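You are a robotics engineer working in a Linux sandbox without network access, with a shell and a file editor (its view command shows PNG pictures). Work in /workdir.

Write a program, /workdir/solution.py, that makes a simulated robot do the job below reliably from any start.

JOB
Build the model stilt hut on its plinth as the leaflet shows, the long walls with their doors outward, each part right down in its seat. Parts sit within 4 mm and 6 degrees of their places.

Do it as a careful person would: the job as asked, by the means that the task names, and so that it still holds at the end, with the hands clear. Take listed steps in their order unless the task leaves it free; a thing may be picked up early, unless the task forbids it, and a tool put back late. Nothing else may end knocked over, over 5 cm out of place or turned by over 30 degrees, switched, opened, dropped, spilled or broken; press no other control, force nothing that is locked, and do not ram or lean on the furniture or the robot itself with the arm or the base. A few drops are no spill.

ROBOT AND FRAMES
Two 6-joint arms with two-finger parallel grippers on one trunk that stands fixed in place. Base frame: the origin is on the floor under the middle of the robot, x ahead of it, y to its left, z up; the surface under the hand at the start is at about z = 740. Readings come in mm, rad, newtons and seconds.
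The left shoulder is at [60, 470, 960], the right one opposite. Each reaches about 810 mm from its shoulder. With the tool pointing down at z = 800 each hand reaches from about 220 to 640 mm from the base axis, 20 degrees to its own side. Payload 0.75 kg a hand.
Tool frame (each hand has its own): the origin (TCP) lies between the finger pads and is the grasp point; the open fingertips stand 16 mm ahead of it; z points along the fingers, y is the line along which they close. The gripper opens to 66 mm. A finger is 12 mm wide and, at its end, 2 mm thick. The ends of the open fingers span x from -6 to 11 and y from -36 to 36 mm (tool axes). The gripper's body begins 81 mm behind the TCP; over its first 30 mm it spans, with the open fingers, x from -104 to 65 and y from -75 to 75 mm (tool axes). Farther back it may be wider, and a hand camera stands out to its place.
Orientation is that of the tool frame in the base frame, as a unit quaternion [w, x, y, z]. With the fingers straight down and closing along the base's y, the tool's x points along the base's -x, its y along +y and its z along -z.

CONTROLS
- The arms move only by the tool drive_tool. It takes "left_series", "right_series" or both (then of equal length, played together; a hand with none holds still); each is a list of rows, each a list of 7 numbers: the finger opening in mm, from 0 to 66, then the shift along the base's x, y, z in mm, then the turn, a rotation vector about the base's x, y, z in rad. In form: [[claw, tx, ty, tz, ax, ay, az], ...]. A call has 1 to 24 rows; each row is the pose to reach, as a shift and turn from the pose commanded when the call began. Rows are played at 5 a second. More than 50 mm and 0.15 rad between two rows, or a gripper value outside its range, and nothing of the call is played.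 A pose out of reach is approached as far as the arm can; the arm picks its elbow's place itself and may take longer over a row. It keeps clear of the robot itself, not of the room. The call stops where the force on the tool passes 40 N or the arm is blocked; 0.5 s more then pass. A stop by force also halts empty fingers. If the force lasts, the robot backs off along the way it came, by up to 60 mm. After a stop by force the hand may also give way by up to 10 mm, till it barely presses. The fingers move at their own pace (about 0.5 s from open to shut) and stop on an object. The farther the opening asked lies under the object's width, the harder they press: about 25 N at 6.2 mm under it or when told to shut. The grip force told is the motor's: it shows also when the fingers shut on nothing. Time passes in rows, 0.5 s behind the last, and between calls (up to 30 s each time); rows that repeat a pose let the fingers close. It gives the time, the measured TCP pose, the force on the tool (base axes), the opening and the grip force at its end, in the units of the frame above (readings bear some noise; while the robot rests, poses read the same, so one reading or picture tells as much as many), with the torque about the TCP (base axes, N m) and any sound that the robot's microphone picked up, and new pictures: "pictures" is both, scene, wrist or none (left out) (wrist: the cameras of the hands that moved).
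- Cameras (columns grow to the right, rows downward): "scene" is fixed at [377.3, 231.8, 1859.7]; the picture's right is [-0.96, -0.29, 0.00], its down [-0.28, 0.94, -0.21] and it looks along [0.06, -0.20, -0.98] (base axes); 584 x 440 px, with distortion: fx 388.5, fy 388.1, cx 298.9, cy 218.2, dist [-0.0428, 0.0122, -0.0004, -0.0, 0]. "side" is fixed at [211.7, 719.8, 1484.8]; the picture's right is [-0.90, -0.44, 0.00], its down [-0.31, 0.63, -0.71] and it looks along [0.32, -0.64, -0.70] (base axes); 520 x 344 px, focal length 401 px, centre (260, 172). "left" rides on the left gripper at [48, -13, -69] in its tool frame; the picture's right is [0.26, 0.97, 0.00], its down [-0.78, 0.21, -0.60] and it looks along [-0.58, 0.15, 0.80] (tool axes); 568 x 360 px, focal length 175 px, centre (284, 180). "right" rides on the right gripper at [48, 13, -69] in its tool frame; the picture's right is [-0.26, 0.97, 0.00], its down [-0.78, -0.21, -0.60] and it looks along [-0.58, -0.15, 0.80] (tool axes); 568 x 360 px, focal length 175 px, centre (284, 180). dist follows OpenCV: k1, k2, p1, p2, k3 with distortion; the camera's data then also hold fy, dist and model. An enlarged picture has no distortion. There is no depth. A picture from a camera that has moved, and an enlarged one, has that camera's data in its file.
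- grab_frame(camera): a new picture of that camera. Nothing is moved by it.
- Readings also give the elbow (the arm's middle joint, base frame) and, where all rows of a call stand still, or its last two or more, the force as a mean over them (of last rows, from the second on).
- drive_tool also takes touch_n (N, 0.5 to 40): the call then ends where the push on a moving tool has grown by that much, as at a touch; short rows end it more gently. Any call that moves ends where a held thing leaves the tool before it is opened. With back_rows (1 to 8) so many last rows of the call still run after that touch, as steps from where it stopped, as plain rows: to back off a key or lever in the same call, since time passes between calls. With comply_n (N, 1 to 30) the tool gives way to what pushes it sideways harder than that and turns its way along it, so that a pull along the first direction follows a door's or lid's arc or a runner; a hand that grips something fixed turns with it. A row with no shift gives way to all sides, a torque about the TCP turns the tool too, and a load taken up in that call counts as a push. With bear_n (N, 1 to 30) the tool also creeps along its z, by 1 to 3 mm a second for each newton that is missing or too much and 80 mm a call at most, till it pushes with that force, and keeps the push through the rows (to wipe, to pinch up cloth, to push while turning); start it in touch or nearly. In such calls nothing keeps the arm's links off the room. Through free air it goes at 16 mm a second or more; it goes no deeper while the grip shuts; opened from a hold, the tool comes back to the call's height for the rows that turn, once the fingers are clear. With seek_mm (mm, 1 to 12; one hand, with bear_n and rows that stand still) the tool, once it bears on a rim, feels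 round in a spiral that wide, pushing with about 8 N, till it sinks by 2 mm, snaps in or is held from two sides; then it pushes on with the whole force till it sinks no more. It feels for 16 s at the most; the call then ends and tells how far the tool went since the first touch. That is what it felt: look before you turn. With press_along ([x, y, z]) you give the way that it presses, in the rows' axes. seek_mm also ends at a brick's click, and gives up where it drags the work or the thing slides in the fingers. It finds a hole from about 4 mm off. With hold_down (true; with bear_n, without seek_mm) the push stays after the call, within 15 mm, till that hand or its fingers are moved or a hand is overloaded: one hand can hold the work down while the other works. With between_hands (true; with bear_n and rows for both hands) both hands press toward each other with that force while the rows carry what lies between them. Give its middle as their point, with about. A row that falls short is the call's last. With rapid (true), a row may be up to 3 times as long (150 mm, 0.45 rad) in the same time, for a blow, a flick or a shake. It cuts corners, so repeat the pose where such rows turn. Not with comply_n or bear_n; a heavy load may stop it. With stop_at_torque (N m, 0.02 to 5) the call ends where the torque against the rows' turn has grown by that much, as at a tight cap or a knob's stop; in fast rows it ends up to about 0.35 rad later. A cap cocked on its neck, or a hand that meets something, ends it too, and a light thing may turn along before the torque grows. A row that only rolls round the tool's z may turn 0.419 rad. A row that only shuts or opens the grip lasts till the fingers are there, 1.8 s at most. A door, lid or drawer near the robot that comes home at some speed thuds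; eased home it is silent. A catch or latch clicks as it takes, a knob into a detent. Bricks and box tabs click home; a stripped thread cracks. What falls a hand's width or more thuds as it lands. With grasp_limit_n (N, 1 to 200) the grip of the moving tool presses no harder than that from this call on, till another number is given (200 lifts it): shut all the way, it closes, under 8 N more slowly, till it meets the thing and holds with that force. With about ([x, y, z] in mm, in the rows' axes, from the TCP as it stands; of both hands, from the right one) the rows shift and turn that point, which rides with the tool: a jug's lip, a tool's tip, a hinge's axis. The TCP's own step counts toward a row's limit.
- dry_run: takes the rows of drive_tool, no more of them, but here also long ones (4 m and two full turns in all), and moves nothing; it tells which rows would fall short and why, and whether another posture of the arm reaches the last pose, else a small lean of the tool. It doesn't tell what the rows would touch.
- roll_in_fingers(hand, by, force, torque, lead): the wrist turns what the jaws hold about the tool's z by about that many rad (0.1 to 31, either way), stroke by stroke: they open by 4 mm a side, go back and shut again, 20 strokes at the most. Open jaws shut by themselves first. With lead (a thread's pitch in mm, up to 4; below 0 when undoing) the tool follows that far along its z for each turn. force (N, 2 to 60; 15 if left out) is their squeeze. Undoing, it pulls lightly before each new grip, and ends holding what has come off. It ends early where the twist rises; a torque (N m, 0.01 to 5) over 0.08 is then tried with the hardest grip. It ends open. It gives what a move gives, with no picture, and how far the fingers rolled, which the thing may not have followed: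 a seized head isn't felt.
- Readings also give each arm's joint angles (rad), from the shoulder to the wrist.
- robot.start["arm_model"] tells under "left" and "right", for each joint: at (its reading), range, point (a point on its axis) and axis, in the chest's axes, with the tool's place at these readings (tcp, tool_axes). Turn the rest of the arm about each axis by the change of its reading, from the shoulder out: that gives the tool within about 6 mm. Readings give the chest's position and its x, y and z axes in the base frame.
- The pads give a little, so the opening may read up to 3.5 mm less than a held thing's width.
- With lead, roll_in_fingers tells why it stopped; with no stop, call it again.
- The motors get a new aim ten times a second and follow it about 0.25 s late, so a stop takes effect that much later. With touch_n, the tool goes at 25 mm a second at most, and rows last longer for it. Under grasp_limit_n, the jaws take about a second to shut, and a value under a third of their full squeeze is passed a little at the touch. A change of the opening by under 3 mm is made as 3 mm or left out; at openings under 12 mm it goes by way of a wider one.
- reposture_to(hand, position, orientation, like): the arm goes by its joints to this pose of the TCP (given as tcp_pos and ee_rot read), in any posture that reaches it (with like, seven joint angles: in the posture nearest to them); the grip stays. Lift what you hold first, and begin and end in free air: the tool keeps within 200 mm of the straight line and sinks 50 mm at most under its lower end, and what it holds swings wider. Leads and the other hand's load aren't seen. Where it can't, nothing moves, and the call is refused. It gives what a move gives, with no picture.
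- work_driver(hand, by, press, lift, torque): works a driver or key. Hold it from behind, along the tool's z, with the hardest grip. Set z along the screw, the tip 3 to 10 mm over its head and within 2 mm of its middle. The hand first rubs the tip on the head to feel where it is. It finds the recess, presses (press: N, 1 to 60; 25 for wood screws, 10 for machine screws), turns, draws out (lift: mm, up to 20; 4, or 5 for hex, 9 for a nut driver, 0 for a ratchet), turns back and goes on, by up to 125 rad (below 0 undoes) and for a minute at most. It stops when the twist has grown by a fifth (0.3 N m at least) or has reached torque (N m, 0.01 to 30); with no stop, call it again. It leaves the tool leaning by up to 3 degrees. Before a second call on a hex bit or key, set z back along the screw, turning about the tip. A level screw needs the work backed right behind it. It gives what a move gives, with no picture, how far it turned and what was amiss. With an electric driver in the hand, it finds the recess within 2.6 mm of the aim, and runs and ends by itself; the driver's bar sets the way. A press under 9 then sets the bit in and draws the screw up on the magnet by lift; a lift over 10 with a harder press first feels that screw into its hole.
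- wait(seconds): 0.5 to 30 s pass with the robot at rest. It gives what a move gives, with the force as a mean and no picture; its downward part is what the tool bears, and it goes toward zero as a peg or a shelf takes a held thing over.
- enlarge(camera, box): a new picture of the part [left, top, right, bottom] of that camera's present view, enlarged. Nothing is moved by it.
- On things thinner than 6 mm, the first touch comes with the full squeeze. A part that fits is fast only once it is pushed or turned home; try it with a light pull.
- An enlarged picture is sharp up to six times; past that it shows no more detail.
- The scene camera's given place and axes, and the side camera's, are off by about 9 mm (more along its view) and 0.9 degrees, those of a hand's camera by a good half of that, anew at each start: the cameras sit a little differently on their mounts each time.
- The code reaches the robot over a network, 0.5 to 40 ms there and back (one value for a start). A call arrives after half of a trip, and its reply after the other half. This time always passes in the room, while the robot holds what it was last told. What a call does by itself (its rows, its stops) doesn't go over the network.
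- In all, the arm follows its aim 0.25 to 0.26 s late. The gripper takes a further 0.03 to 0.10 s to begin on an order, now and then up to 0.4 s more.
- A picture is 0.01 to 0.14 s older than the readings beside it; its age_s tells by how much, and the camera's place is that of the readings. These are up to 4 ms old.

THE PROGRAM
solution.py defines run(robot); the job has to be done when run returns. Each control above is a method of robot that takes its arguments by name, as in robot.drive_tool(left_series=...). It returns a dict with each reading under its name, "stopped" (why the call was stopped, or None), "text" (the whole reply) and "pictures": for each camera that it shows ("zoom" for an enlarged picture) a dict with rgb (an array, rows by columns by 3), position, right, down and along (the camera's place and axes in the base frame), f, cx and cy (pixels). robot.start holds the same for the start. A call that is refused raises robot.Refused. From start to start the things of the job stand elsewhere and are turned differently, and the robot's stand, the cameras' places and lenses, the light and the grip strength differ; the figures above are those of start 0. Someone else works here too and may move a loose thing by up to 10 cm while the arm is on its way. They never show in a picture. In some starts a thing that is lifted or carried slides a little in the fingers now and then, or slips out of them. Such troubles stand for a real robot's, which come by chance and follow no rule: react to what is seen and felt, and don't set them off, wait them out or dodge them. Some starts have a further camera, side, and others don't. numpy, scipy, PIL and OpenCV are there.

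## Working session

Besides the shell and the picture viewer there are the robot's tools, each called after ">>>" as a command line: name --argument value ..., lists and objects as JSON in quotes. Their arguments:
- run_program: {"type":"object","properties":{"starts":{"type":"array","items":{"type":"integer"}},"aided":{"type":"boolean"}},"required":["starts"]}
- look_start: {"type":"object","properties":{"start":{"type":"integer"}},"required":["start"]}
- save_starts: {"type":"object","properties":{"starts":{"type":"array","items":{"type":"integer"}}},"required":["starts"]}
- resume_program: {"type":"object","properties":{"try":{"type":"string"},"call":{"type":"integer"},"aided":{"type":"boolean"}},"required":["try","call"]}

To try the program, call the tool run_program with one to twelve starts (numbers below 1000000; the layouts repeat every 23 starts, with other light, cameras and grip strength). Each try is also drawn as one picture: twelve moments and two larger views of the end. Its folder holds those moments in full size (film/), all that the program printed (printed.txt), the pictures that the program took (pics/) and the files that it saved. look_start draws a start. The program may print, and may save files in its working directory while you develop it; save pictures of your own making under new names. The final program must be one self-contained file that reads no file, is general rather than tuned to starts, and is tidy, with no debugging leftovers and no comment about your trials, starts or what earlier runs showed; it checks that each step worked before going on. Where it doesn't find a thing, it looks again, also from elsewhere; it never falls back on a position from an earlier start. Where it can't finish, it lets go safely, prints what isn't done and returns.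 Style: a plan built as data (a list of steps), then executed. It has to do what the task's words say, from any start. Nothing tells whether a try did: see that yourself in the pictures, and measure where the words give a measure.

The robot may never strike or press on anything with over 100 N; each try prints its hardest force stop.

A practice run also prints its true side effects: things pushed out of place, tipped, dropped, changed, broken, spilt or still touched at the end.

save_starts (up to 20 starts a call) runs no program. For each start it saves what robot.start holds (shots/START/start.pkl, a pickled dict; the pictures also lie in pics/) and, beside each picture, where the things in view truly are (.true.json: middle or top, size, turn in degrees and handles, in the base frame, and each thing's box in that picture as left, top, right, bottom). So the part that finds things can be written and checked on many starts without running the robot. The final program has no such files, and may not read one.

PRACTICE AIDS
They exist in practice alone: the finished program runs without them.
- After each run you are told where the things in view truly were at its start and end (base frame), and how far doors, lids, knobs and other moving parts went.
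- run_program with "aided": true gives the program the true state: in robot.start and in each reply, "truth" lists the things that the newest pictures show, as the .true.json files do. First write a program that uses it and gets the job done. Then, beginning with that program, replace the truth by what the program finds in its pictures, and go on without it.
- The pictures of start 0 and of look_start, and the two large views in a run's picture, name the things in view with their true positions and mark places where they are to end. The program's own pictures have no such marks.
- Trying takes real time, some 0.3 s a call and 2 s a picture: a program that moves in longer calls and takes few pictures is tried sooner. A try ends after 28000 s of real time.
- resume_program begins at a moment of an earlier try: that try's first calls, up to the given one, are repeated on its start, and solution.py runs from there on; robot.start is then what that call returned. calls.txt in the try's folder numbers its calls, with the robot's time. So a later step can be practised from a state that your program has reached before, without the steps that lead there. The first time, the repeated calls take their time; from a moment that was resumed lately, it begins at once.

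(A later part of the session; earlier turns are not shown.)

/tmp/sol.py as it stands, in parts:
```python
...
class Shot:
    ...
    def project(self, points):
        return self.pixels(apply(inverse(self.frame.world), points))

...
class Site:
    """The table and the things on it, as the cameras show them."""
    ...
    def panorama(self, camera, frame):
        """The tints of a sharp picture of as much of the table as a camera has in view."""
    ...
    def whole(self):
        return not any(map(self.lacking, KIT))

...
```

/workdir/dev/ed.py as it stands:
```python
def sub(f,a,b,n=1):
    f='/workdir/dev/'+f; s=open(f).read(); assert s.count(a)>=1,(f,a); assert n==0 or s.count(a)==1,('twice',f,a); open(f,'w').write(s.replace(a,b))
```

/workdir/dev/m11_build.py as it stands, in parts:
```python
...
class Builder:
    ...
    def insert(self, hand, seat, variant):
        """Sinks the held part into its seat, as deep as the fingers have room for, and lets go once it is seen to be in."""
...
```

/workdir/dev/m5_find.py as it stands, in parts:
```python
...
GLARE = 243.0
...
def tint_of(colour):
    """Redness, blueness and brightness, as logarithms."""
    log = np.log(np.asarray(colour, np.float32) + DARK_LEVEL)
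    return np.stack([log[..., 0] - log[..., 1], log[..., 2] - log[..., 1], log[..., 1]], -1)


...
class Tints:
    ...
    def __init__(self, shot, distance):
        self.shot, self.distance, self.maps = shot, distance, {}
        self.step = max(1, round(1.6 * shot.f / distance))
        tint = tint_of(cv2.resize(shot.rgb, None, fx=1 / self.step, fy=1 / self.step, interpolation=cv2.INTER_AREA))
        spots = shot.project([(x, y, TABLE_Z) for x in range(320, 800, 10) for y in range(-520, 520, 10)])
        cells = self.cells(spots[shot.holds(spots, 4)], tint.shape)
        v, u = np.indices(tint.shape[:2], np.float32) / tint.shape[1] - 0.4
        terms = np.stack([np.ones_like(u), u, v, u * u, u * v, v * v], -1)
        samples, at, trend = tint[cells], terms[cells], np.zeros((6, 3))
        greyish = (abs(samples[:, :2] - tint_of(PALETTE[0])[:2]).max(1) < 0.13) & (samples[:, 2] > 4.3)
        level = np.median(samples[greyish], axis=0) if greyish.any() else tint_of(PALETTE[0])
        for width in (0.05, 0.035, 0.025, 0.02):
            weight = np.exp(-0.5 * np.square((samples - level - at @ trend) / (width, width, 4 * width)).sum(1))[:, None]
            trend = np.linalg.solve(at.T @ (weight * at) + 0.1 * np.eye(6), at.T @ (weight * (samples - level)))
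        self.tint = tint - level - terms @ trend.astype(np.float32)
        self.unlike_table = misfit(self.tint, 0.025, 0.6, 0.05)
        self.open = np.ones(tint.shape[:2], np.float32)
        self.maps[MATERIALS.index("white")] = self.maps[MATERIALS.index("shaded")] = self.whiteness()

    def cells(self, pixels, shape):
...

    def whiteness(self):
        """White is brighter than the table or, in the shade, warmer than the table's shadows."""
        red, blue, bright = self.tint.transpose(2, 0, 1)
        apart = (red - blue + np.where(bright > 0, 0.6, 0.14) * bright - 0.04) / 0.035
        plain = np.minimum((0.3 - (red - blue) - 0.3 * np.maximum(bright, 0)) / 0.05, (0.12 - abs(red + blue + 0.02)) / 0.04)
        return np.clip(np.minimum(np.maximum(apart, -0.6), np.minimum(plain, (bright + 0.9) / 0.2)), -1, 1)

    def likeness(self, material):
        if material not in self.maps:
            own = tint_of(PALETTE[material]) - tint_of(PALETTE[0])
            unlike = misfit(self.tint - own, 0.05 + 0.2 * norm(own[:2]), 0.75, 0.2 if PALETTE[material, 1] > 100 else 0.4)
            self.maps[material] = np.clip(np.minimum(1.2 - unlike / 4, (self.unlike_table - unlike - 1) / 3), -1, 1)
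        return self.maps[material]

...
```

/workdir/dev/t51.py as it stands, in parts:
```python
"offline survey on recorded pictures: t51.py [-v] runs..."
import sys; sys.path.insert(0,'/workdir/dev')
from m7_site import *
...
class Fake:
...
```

```bash
cd /workdir; ls runs | tail -30; ls v | head -80; cat dev/m4_vision.py
```

```text
034_start9
035_start2
036_start2
037_start2
038_start2
039_start9
040_start9
041_start9
042_start9
043_start9
044_start46
044_start47
045_start48
045_start69
046_start51
046_start52
046_start54
046_start65
047_start1000
047_start1001
047_start1002
047_start1003
047_start1004
047_start1005
047_start1006
047_start1007
047_start1008
047_start1009
047_start1010
047_start65
a.jpg
a.png
a0.png
a3.png
b.jpg
b.png
bundle.pkl
bundle1.pkl
bundle2.pkl
c.png
cams.pkl
l1.txt
lay23.pkl
lay24.pkl
lay25.pkl
lay26.pkl
lay27.pkl
lay28.pkl
lay29.pkl
lay30.pkl
lay31.pkl
lay32.pkl
lay33.pkl
lay34.pkl
lay35.pkl
lay36.pkl
lay37.pkl
lay38.pkl
lay39.pkl
lay40.pkl
lay41.pkl
lay42.pkl
lay43.pkl
lay44.pkl
lay45.pkl
looks.pkl
old
s_1000.jpg
s_1001.jpg
s_1002.jpg
s_1003.jpg
s_1004.jpg
s_1005.jpg
s_1006.jpg
s_1007.jpg
s_1008.jpg
s_1009.jpg
s_1010.jpg
s_65.jpg
sv23.jpg
sv24.jpg
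sv25.jpg
sv26.jpg
sv27.jpg
sv28.jpg
sv29.jpg
sv30.jpg
sv31.jpg
sv32.jpg
sv33.jpg
sv34.jpg
sv35.jpg
sv36.jpg
sv37.jpg
sv38.jpg
sv39.jpg
sv40.jpg
sv41.jpg
sv42.jpg
sv43.jpg
sv44.jpg
sv45.jpg
from m2_solid import *
# ---------------------------------------------------------------- fitting shapes to pictures

DARK_LEVEL = 20.0
PALETTE = np.array(list(COLOURS.values()), float)


class Shot:
    """A picture without distortion and the frame of the camera that took it."""

    def __init__(self, picture, frame):
        self.frame, self.rgb = frame, picture["rgb"]
        self.f, self.centre = picture["f"], np.array([picture["cx"], picture["cy"]]) - 0.5
        self.size = np.array(self.rgb.shape[1::-1])
        self.slopes = {}

    def pixels(self, points):
        """Pixels of points given in the camera's own axes."""
        return self.centre + self.f * points[..., :2] / np.maximum(points[..., 2:], 1e-3)

    def project(self, points):
        return self.pixels(apply(inverse(self.frame.world), points))

    def rays(self, pixels):
        return np.c_[(pixels - self.centre) / self.f, np.ones(len(pixels))]

    def on_level(self, pixels, z):
        camera = self.frame.world
        rays = self.rays(np.atleast_2d(pixels)) @ camera[:3, :3].T
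        return camera[:3, 3] + rays * ((z - camera[2, 3]) / rays[:, 2])[:, None]

    def holds(self, pixels, margin=0.0):
        return ((pixels >= margin) & (pixels <= self.size - 1 - margin)).all(-1)

    def slope(self, blur):
        """The change of tone along the columns and along the rows, and the brightness."""
        if blur not in self.slopes:
            soft = cv2.GaussianBlur(self.rgb.astype(np.float32), (0, 0), blur) + DARK_LEVEL
            gain = (1.2 + 2.0 * blur) / 8
            self.slopes[blur] = [cv2.Sobel(soft, -1, dx, 1 - dx, scale=gain) / soft for dx in (1, 0)]
            self.slopes[blur].append(cv2.cvtColor(soft, cv2.COLOR_RGB2GRAY))
        return self.slopes[blur]


def look_up(image, pixels):
    grid = pixels.astype(np.float32)
    return cv2.remap(image, grid[..., 0], grid[..., 1], cv2.INTER_LINEAR, borderMode=cv2.BORDER_CONSTANT)


class Hits:
    """What the rays through some pixels meet first."""

    def __init__(self, shot, bodies, pixels):
        count, camera = len(pixels), shot.frame.world
        rays = shot.rays(pixels)
        heading = unit(rays)
        self.depth, self.normal = np.full(count, np.inf), np.zeros((count, 3))
        self.body, self.solid, self.material = (np.full(count, UNKNOWN) for _ in range(3))
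        self.round, self.drawn = np.zeros(count, bool), np.ones(count, bool)
        for b, body in enumerate(bodies):
            world = body.world
            eye = inverse(world) @ camera
            near = self.toward(heading @ eye[:3, :3].T, eye[:3, 3], body.shape)
            if not len(near):
                continue
            local = rays[near] @ eye[:3, :3].T
            local_heading = unit(local)
            for s, solid in enumerate(body.shape.solids):
                some = self.toward(local_heading, eye[:3, 3], solid)
                if not len(some):
                    continue
                rate = local[some] @ solid.normals.T
                at = (solid.offsets - solid.normals @ eye[:3, 3]) / np.where(abs(rate) < 1e-12, 1e-12, rate)
                entries = np.where(rate < 0, at, -np.inf)
                face, entry = entries.argmax(1), entries.max(1)
                hit = (entry > 0) & (entry < np.where(rate >= 0, at, np.inf).min(1)) & (entry < self.depth[near[some]])
                rows = near[some[hit]]
                self.depth[rows], self.body[rows], self.solid[rows] = entry[hit], b, s
                self.material[rows], self.round[rows], self.drawn[rows] = solid.material, solid.round, bool(solid.edges)
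                self.normal[rows] = solid.normals[face[hit]] @ world[:3, :3].T
        light = 0.63 + 0.37 * self.normal[:, 2]
        self.tone = np.log(PALETTE[self.material] * light[:, None] + DARK_LEVEL)

    @staticmethod
    def toward(heading, eye, thing):
        way = thing.middle - eye
        clear = way @ way - thing.radius ** 2
        return np.flatnonzero(heading @ way > math.sqrt(clear)) if clear > 0 else np.arange(len(heading))


class Outline:
    """Points on the visible edges of some bodies, with the change of tone expected across each."""

    def __init__(self, shot, bodies, others=(), spacing=4.0):
        self.shot, self.bodies = shot, list(bodies)
        camera = shot.frame.world
        columns = [self.sample(b, body, camera, spacing) for b, body in enumerate(self.bodies) if body.shape.drawn]
        body, solid, piece, along, local, seen, across = (np.concatenate(c) for c in zip(*columns))
        pixel, count = shot.pixels(seen), len(body)
        hits = Hits(shot, self.bodies + [o for o in others if o not in self.bodies],
                    np.vstack([pixel - 1.5 * across, pixel + 1.5 * across]))
        a, b = slice(0, count), slice(count, None)
        slack = 0.6 + 8 * seen[:, 2] / shot.f
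        own = [(hits.body[i] == body) & (hits.solid[i] == solid) for i in (a, b)]
        hidden = [~mine & (hits.depth[i] < seen[:, 2] - slack) for mine, i in zip(own, (a, b))]
        alike = hits.material[a] == hits.material[b]
        flush = ((hits.normal[a] * hits.normal[b]).sum(1) > 0.9) & alike
        keep = (own[0] | own[1]) & ~hidden[0] & ~hidden[1] & ~flush & hits.drawn[a] & hits.drawn[b]
        known = (hits.material[a] != UNKNOWN) & (hits.material[b] != UNKNOWN)
        change = hits.tone[b] - hits.tone[a]
        colour = np.log(PALETTE[hits.material[b]] / PALETTE[hits.material[a]])
        contrast = np.maximum(3 * np.linalg.norm(colour - colour.mean(1, keepdims=True), axis=1),
                              np.minimum(np.linalg.norm(change, axis=1), np.linalg.norm(colour, axis=1)))
        signed = known & ~alike & (contrast > 0.7)
        keep &= ~(known & (np.maximum(PALETTE[hits.material[a], 0], PALETTE[hits.material[b], 0]) < 80) & (hits.body[a] != hits.body[b]))
        self.body, self.piece, self.along, self.local = body[keep], piece[keep], along[keep], local[keep]
        self.seen, self.pixel, self.across = seen[keep], pixel[keep], across[keep]
        self.change, self.signed = change[keep], signed[keep]
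        self.weight = np.where(signed, 1.0, np.where(alike, 0.4, 0.6))[keep]

    def sample(self, index, body, camera, spacing):
        shape, shot = body.shape, self.shot
        view = inverse(camera) @ body.world
        way = inverse(view)[:3, 3] - shape.start
        left, right = (way * shape.left).sum(1) > 0, (way * shape.right).sum(1) > 0
        pieces = np.flatnonzero(np.where(shape.soft, left != right, left | right))
        first, last = apply(view, shape.start[pieces]), apply(view, shape.start[pieces] + shape.step[pieces])
        p, q = shot.pixels(first), shot.pixels(last)
        inside = (first[:, 2] > 8) & (last[:, 2] > 8) & (shot.holds(p) | shot.holds(q))
        pieces, run = pieces[inside], (q - p)[inside]
        length = np.linalg.norm(run, axis=1)
        ends = np.cumsum(length)
        marks = np.arange(spacing / 2, ends[-1] if len(ends) else 0, spacing)
        which = np.searchsorted(ends, marks)
        along = 1 - (ends[which] - marks) / length[which]
        piece = pieces[which]
        local = shape.start[piece] + along[:, None] * shape.step[piece]
        seen = apply(view, local)
        across = unit(run[which])[:, ::-1] * (1, -1)
        keep = shot.holds(shot.pixels(seen), 3)
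        return [c[keep] for c in (np.full(len(piece), index), shape.owner[piece], piece, along, local, seen, across)]

    def motion(self, free):
        """How each point moves in the picture with the twists of the free frames: points x 2 x twists."""
        camera, count = self.shot.frame.world, len(self.body)
        x, y, z = self.seen.T
        lens = self.shot.f / z[:, None, None] * np.stack([np.c_[np.ones(count), np.zeros(count), -x / z],
                                                          np.c_[np.zeros(count), np.ones(count), -y / z]], 1)
        out = np.zeros((count, 2, 6 * len(free)))
        for i, frame in enumerate(free):
            sign = np.array([int(b.rides_on(frame)) - int(self.shot.frame.rides_on(frame)) for b in self.bodies])
            rows = np.flatnonzero(sign[self.body])
            if len(rows):
                view = inverse(frame.world) @ camera
                shift = sign[self.body[rows], None, None] * lens[rows] @ view[:3, :3].T
                out[rows, :, 6 * i:6 * i + 3] = shift
                out[rows, :, 6 * i + 3:6 * i + 6] = np.cross(apply(view, self.seen[rows])[:, None], shift)
        return out

    def response(self, pixels, blur, rows=slice(None)):
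        """How much the picture at these pixels (points x tries x 2) looks like each point's edge."""
        by_column, by_row, _ = self.shot.slope(blur)
        across = self.across[rows, None].astype(np.float32)
        step = look_up(by_column, pixels), look_up(by_row, pixels)
        change = step[0] * across[..., :1] + step[1] * across[..., 1:]
        askew = step[0] * across[..., 1:] - step[1] * across[..., :1]
        size2 = np.einsum("ijk,ijk->ij", change, change) + 1e-9
        size = np.sqrt(size2) * (size2 / (size2 + np.einsum("ijk,ijk->ij", askew, askew))) ** 2
        stress = lambda c: c - 0.6 * c.mean(-1, keepdims=True)
        stressed = stress(change)
        match = np.einsum("ijk,ik->ij", stressed, unit(stress(self.change[rows])).astype(np.float32))
        match /= np.sqrt(np.einsum("ijk,ijk->ij", stressed, stressed)) + 1e-9
        return size * np.where(self.signed[rows, None], np.clip(0.35 + 0.75 * match, 0, 1) ** 2, 1.0)

    def find_edges(self, reach):
        """Notes the likeliest edges across each point, within reach pixels."""
        offsets = np.arange(-reach - 1, reach + 2, dtype=float)
        self.offset, self.strength = np.zeros((len(self.body), 3)), np.zeros((len(self.body), 3))
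        if not len(self.body):
            return
        pixels = self.pixel[:, None] + offsets[:, None] * self.across[:, None]
        relative = self.response(pixels, 0.9)
        step = relative * look_up(self.shot.slope(0.9)[2], pixels)
        before, at, after = step[:, :-2], step[:, 1:-1], step[:, 2:]
        peaks = np.where((at > before) & (at >= after), relative[:, 1:-1], 0)
        best = np.argsort(-peaks, axis=1)[:, :3]
        before, at, after, peaks = (np.take_along_axis(v, best, 1) for v in (before, at, after, peaks))
        between = 0.5 * (after - before) / (2 * at - before - after + 1e-9)
        self.offset = offsets[1:-1][best] + np.clip(between, -0.5, 0.5)
        self.strength = saturate(peaks) * np.sqrt(peaks / (peaks[:, :1] + 1e-9))


def saturate(response):
    return response ** 2 / (response ** 2 + 0.1 ** 2)


class Fit:
    """Moves the free frames (frame: covariance of its present pose) till the bodies' edges lie on the pictures'."""

    NOISE = 2.5

    def __init__(self, views, free, others=(), spacing=4.0):
        self.views, self.others, self.spacing = views, list(others), spacing
        self.free = list(free)
        self.origin = [f.local.copy() for f in self.free]
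        self.prior = np.zeros((6 * len(free),) * 2)
        for i, frame in enumerate(self.free):
            self.prior[6 * i:6 * i + 6, 6 * i:6 * i + 6] = np.linalg.inv(free[frame])
        self.information, self.outlines = self.prior, []

    def moved(self):
        return np.concatenate([twist_between(o, f.local) for o, f in zip(self.origin, self.free)] + [[]])

    def move(self, twists):
        for frame, twist in zip(self.free, twists.reshape(-1, 6)):
            frame.local = frame.local @ nudge(twist)

    def trace(self, spacing):
        outlines = [Outline(shot, bodies, self.others, spacing) for shot, bodies in self.views]
        return [o for o in outlines if len(o.body)]

    def search(self, blurs=(6.0, 3.0), tries=700, points=260):
        """Tries many poses drawn from the prior, drawing nearer to the best ones."""
        random = np.random.default_rng(0)
        outlines = self.trace(2 * self.spacing)
        total = sum(len(o.body) for o in outlines)
        if total < 10:
            return self
        rows = [np.flatnonzero(random.random(len(o.body)) < points * o.weight / (0.7 * total)) for o in outlines]
        sets = [(o, r, o.motion(self.free)[r]) for o, r in zip(outlines, rows) if len(r)]
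        root, moved = np.linalg.cholesky(np.linalg.inv(self.prior)), self.moved()
        mean, cover = np.linalg.solve(root, moved), np.eye(len(root))
        for blur in np.repeat(blurs, 3):
            draws = random.multivariate_normal(mean, cover, tries, method="cholesky")
            draws[0] = mean
            twists = draws @ root.T - moved
            score = -0.002 * points * np.square(draws).sum(1)
            for o, r, motion in sets:
                pixels = o.pixel[r, None] + (motion @ twists.T).transpose(0, 2, 1)
                response = o.response(pixels, float(blur), r)
                score += o.weight[r] @ (response / (response + 0.25))
            best = draws[np.argsort(-score)[:tries // 20]]
            mean, cover = best[:tries // 100].mean(0), 0.85 * np.cov(best.T) + 0.15 * cover
        self.move(root @ mean - moved)
        return self

    def settle(self, reaches=(10, 4)):
        """Pulls the edges onto the nearest like edges of the pictures, ever more choosily."""
        for reach in reaches:
            self.outlines = self.trace(self.spacing)
            if not self.outlines:
                break
            for o in self.outlines:
                o.find_edges(reach)
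            slope = np.vstack([np.einsum("ij,ijk->ik", o.across, o.motion(self.free)) for o in self.outlines])
            offset, strength, weight = (np.concatenate([getattr(o, a) for o in self.outlines])
                                        for a in ("offset", "strength", "weight"))
            moved, twists = self.moved(), np.zeros(slope.shape[1])
            for width in np.geomspace(max(reach / 2, 1.0), max(reach / 8, 0.9), 9):
                error = offset - (slope @ twists)[:, None]
                belief = strength * np.exp(-0.5 * (error / width) ** 2)
                belief *= (weight / (belief.sum(1) + 0.15) / self.NOISE ** 2)[:, None]
                self.information = self.prior + slope.T @ (slope * belief.sum(1)[:, None])
                twists = np.linalg.solve(self.information, slope.T @ (belief * offset).sum(1) - self.prior @ moved)
            self.move(twists)
            error = offset - (slope @ twists)[:, None]
            found = np.minimum(1, 1.25 * (strength * np.exp(-0.5 * (error / 1.3) ** 2)).max(1))
            for o, part in zip(self.outlines, np.split(found, np.cumsum([len(o.body) for o in self.outlines]))):
                o.found = part
        return self

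    def support(self, *bodies):
        """The share of these bodies' edges that the pictures show, and the number of points behind it."""
        found = total = 0.0
        for o in self.outlines:
            weight = o.weight ** 2 * np.array([b in bodies for b in o.bodies])[o.body]
            found, total = found + weight @ o.found, total + weight.sum()
        return found / (total + 1e-9), total

    def covariance(self, frame):
        i = 6 * self.free.index(frame)
        return np.linalg.inv(self.information)[i:i + 6, i:i + 6]

    def evidence(self, frame, floor):
        """The pose of a free frame and its covariance as the pictures alone give them, no surer than the floor."""
        i = 6 * self.free.index(frame)
        both, prior = np.linalg.inv(self.covariance(frame)), self.prior[i:i + 6, i:i + 6]
        covariance = np.linalg.inv(both - 0.999 * prior)
        return frame.local @ nudge(covariance @ prior @ self.moved()[i:i + 6] * 0.999), covariance + floor
```

View /workdir/v/s_65.jpg

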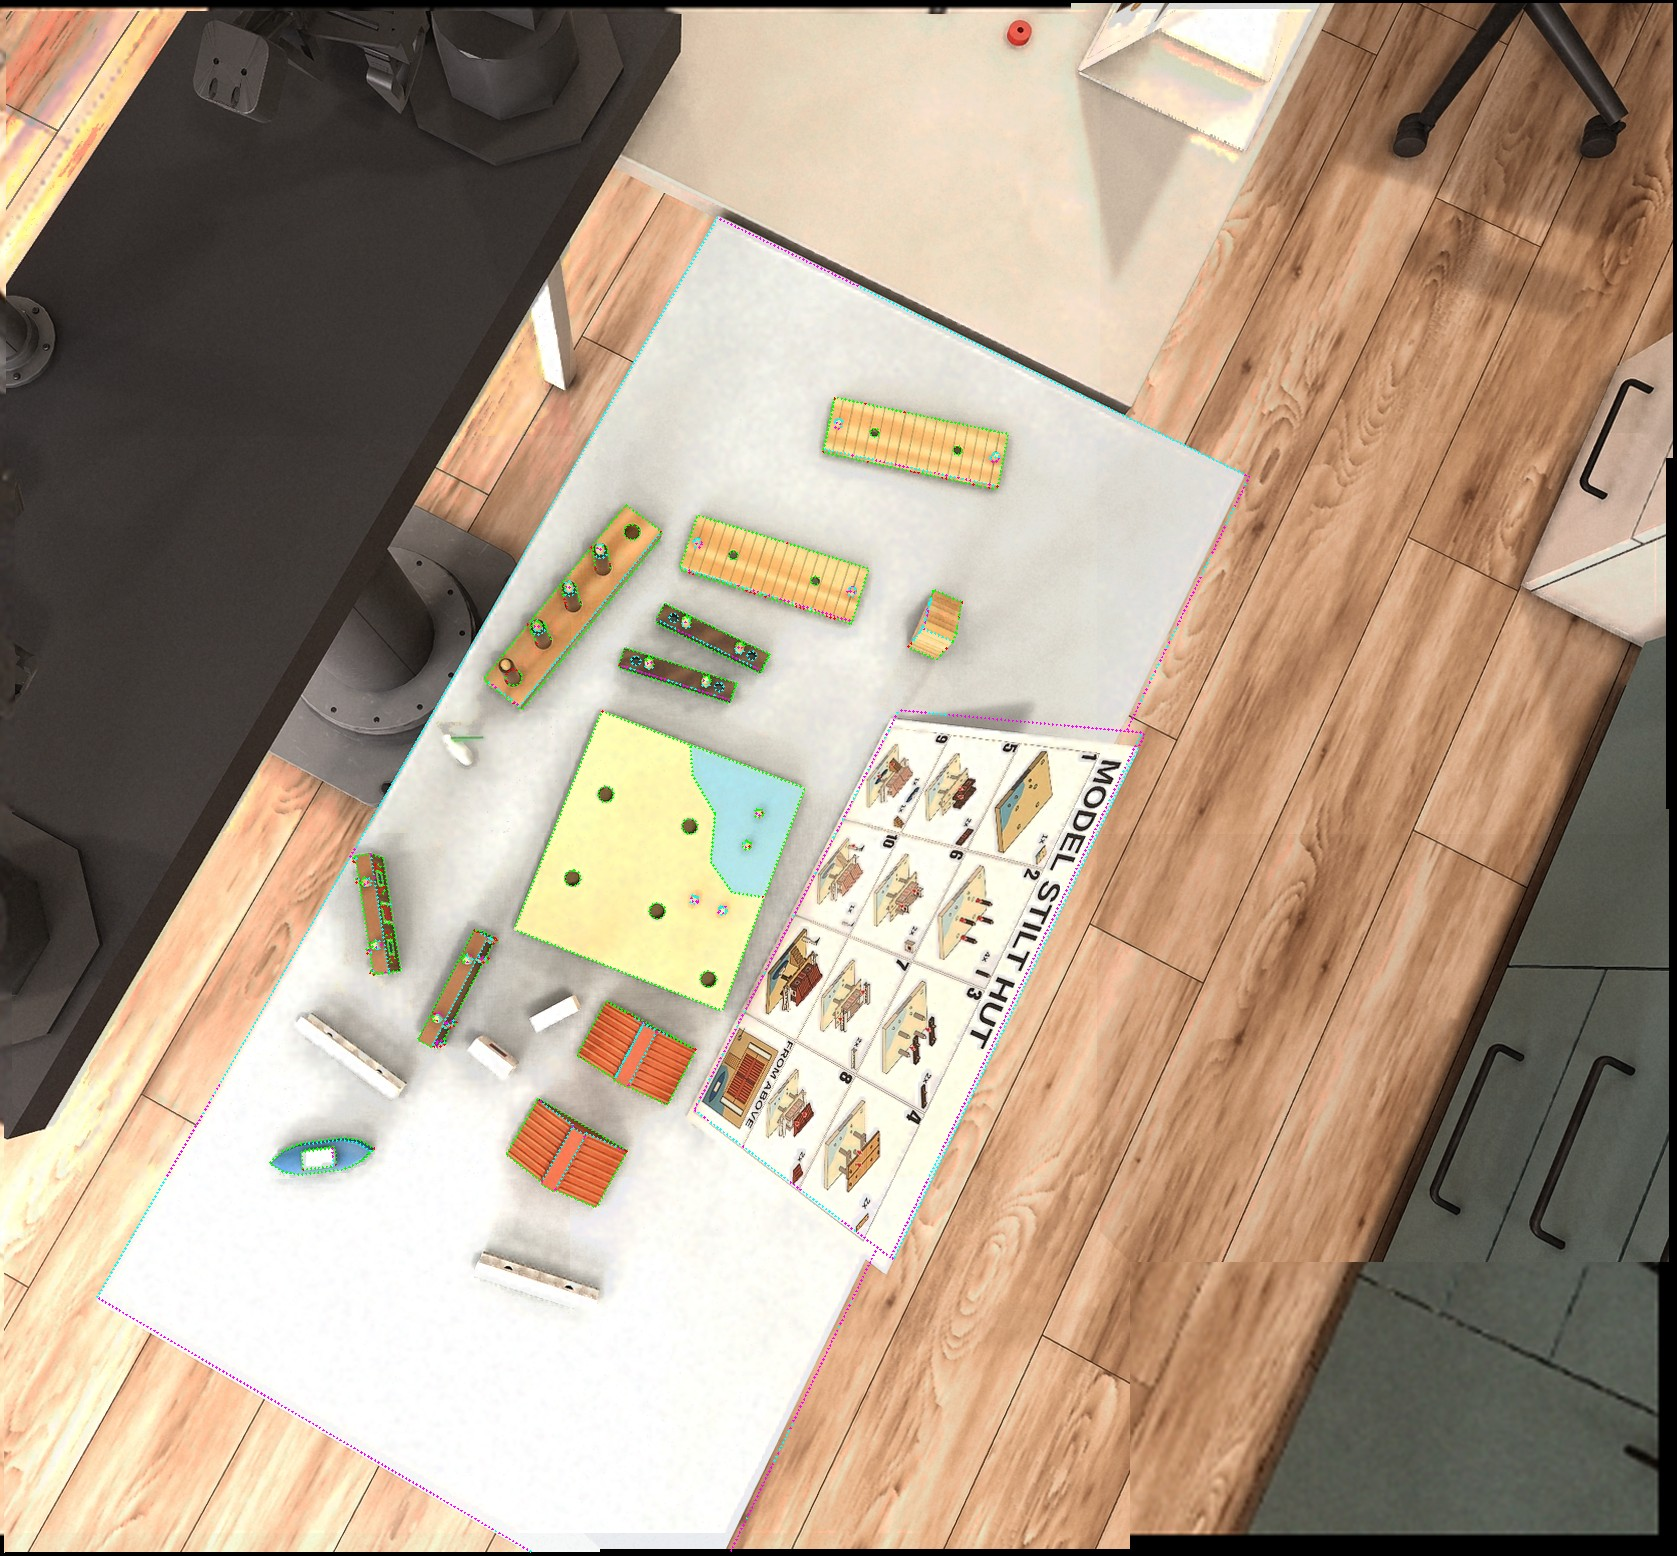

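```bash
cd /workdir; cat > dev/t52.py <<'E'
"white maps: t52.py runs"
import sys; sys.path.insert(0,'/workdir/dev')
from t51 import *
ims=[]
for run in sys.argv[1:]:
    site=Site(Fake(run)); t=site.panorama('scene',site.scene)
    small=cv2.resize(t.shot.rgb,t.tint.shape[1::-1],interpolation=cv2.INTER_AREA)
    w=t.likeness(MATERIALS.index('white'))
    m=np.clip(128+127*w,0,255).astype(np.uint8)
    print(run,t.step,t.tint.shape,'sat',(small.max(2)>GLARE).mean())
    sp=t.shot.project([(x,y,TABLE_Z) for x in (230,900) for y in (-650,650)])/t.step
    a,b=np.clip(sp.min(0).astype(int),0,None),sp.max(0).astype(int)
    ims.append(np.hstack([small[a[1]:b[1],a[0]:b[0]],np.dstack([m]*3)[a[1]:b[1],a[0]:b[0]]]))
W=max(i.shape[1] for i in ims)
out=np.vstack([np.pad(i,((0,0),(0,W-i.shape[1]),(0,0))) for i in ims])
cv2.imwrite('v/a.jpg',out[...,::-1],[1,92]); print(out.shape)
E
python3 dev/t52.py 047_start65 047_start1002
```

```text
047_start65 2 (778, 838, 3) sat 0.20295138995404655
047_start1002 2 (666, 784, 3) sat 0.1764455782312925
(1369, 1410, 3)
```

View /workdir/v/a.jpg

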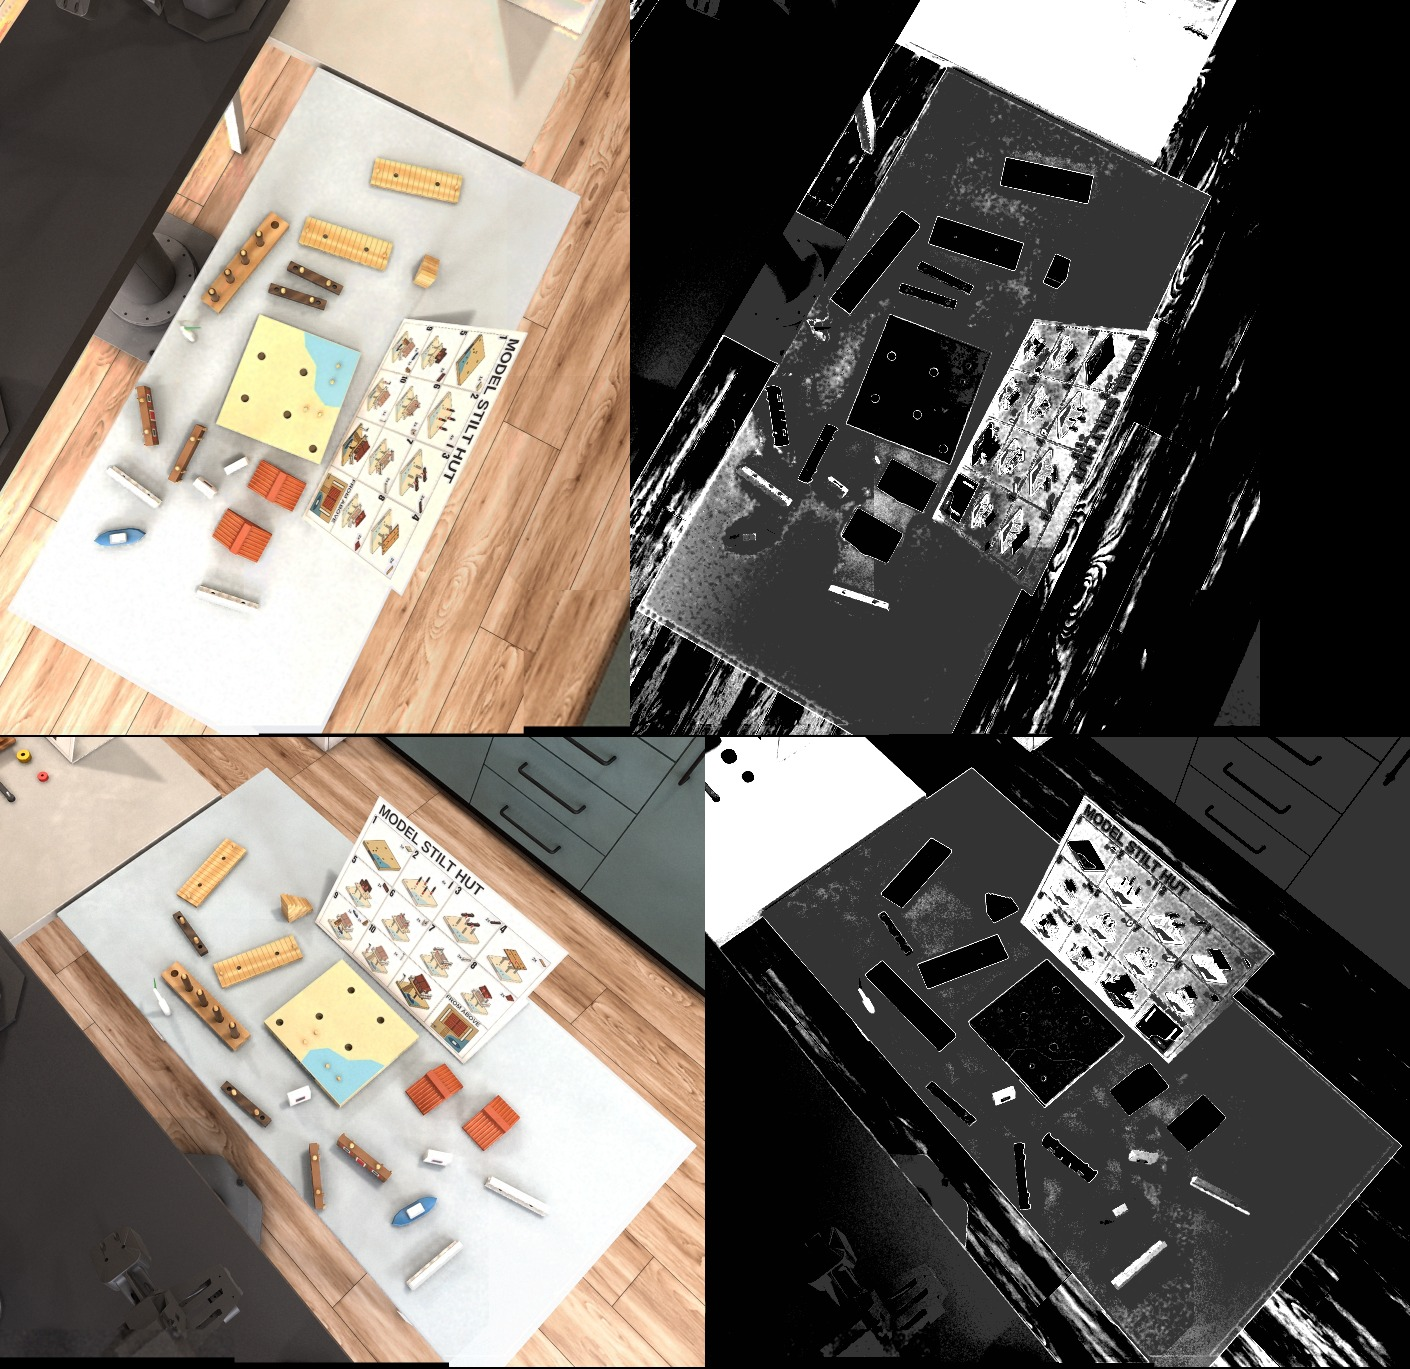

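```bash
cd /workdir; cat > dev/t53.py <<'E'
"tiles: t53.py run"
import sys; sys.path.insert(0,'/workdir/dev')
from t51 import *
f=Fake(sys.argv[1]); ims=[f.whole['rgb']]+[t['rgb'] for t in f.tiles]
for i in ims: print(i.shape,i.mean().round(),np.median(i),(i.max(2)>243).mean().round(2))
ims=[cv2.resize(i,(400,300),interpolation=cv2.INTER_AREA) for i in ims]
while len(ims)%4: ims.append(0*ims[0])
cv2.imwrite('v/b.jpg',np.vstack([np.hstack(ims[i:i+4]) for i in range(0,len(ims),4)])[...,::-1])
E
python3 dev/t53.py 047_start65
```

```text
(440, 584, 3) 158.0 173.0 0.26
(443, 584, 3) 105.0 79.0 0.17
(443, 584, 3) 127.0 80.0 0.25
(443, 584, 3) 203.0 243.0 0.66
(443, 584, 3) 234.0 253.0 0.9
(443, 584, 3) 218.0 247.0 0.79
(443, 584, 3) 228.0 247.0 0.74
(443, 584, 3) 217.0 250.0 0.72
(443, 584, 3) 217.0 250.0 0.72
(443, 584, 3) 171.0 174.0 0.31
(443, 584, 3) 182.0 185.0 0.35
(443, 584, 3) 149.0 140.0 0.22
```

View /workdir/v/b.jpg

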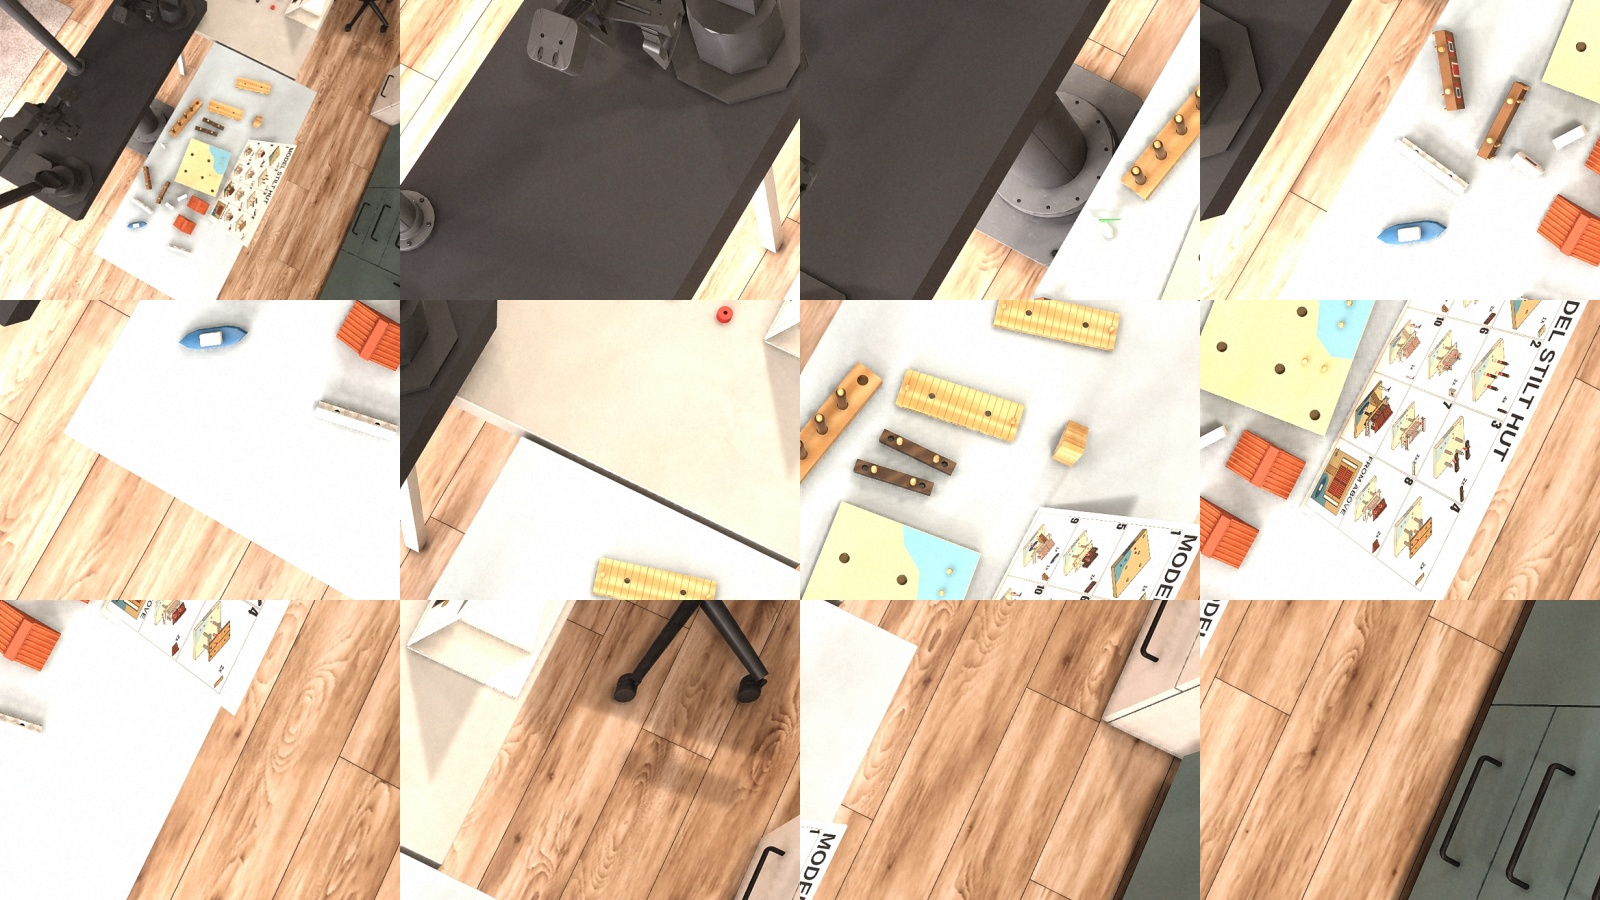

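```bash
cd /workdir; cat dev/ed.py; cat > /tmp/e.py <<'E'
import sys; sys.path.insert(0,'/workdir/dev')
from ed import sub
f='dev/m5_find.py'
sub(f,'''        tint = tint_of(cv2.resize(shot.rgb, None, fx=1 / self.step, fy=1 / self.step, interpolation=cv2.INTER_AREA))
''','''        colours = cv2.resize(shot.rgb, None, fx=1 / self.step, fy=1 / self.step, interpolation=cv2.INTER_AREA).astype(np.float32)
        tint = tint_of(colours)
''')
sub(f,'''self.whiteness()
''','''self.whiteness(colours)
''')
sub(f,'''    def whiteness(self):
        """White is brighter than the table or, in the shade, warmer than the table's shadows."""
''','''    def whiteness(self, colours):
        """White is brighter than the table or, in the shade, warmer than the table's shadows; in glare it outshines what is near."""
''')
sub(f,'''        return np.clip(np.minimum(np.maximum(apart, -0.6), np.minimum(plain, (bright + 0.9) / 0.2)), -1, 1)
''','''        glare, level = np.clip((colours.max(2) - GLARE + 4) / 10, 0, 1), np.where(plain > 0, colours.mean(2), 255)
        outshining = cv2.morphologyEx(level, cv2.MORPH_TOPHAT, np.ones((19, 19))) / 16
        white = (1 - glare) * np.clip(apart, -0.6, 1) + glare * np.clip(outshining - 0.2, 0, 1)
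        return np.clip(np.minimum(white, np.minimum(plain, (bright + 0.9) / 0.2)), -1, 1)
''')
E
python3 /tmp/e.py; python3 dev/t52.py 047_start65 047_start1002
```

```text
def sub(f,a,b,n=1):
    f='/workdir/dev/'+f; s=open(f).read(); assert s.count(a)>=1,(f,a); assert n==0 or s.count(a)==1,('twice',f,a); open(f,'w').write(s.replace(a,b))
047_start65 2 (778, 838, 3) sat 0.20295138995404655
047_start1002 2 (666, 784, 3) sat 0.1764455782312925
(1369, 1410, 3)Traceback (most recent call last):
  File "/tmp/e.py", line 4, in <module>
    sub(f,'''        tint = tint_of(cv2.resize(shot.rgb, None, fx=1 / self.step, fy=1 / self.step, interpolation=cv2.INTER_AREA))
    ~~~^^^^^^^^^^^^^^^^^^^^^^^^^^^^^^^^^^^^^^^^^^^^^^^^^^^^^^^^^^^^^^^^^^^^^^^^^^^^^^^^^^^^^^^^^^^^^^^^^^^^^^^^^^^^^^^^^^^^^^^^^^
    ''','''        colours = cv2.resize(shot.rgb, None, fx=1 / self.step, fy=1 / self.step, interpolation=cv2.INTER_AREA).astype(np.float32)
    ^^^^^^^^^^^^^^^^^^^^^^^^^^^^^^^^^^^^^^^^^^^^^^^^^^^^^^^^^^^^^^^^^^^^^^^^^^^^^^^^^^^^^^^^^^^^^^^^^^^^^^^^^^^^^^^^^^^^^^^^^^^^^^^^^^^^^^^^
            tint = tint_of(colours)
            ^^^^^^^^^^^^^^^^^^^^^^^
    ''')
    ^^^^
  File "/workdir/dev/ed.py", line 2, in sub
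    f='/workdir/dev/'+f; s=open(f).read(); assert s.count(a)>=1,(f,a); assert n==0 or s.count(a)==1,('twice',f,a); open(f,'w').write(s.replace(a,b))
                           ~~~~^^^
FileNotFoundError: [Errno 2] No such file or directory: '/workdir/dev/dev/m5_find.py'
```

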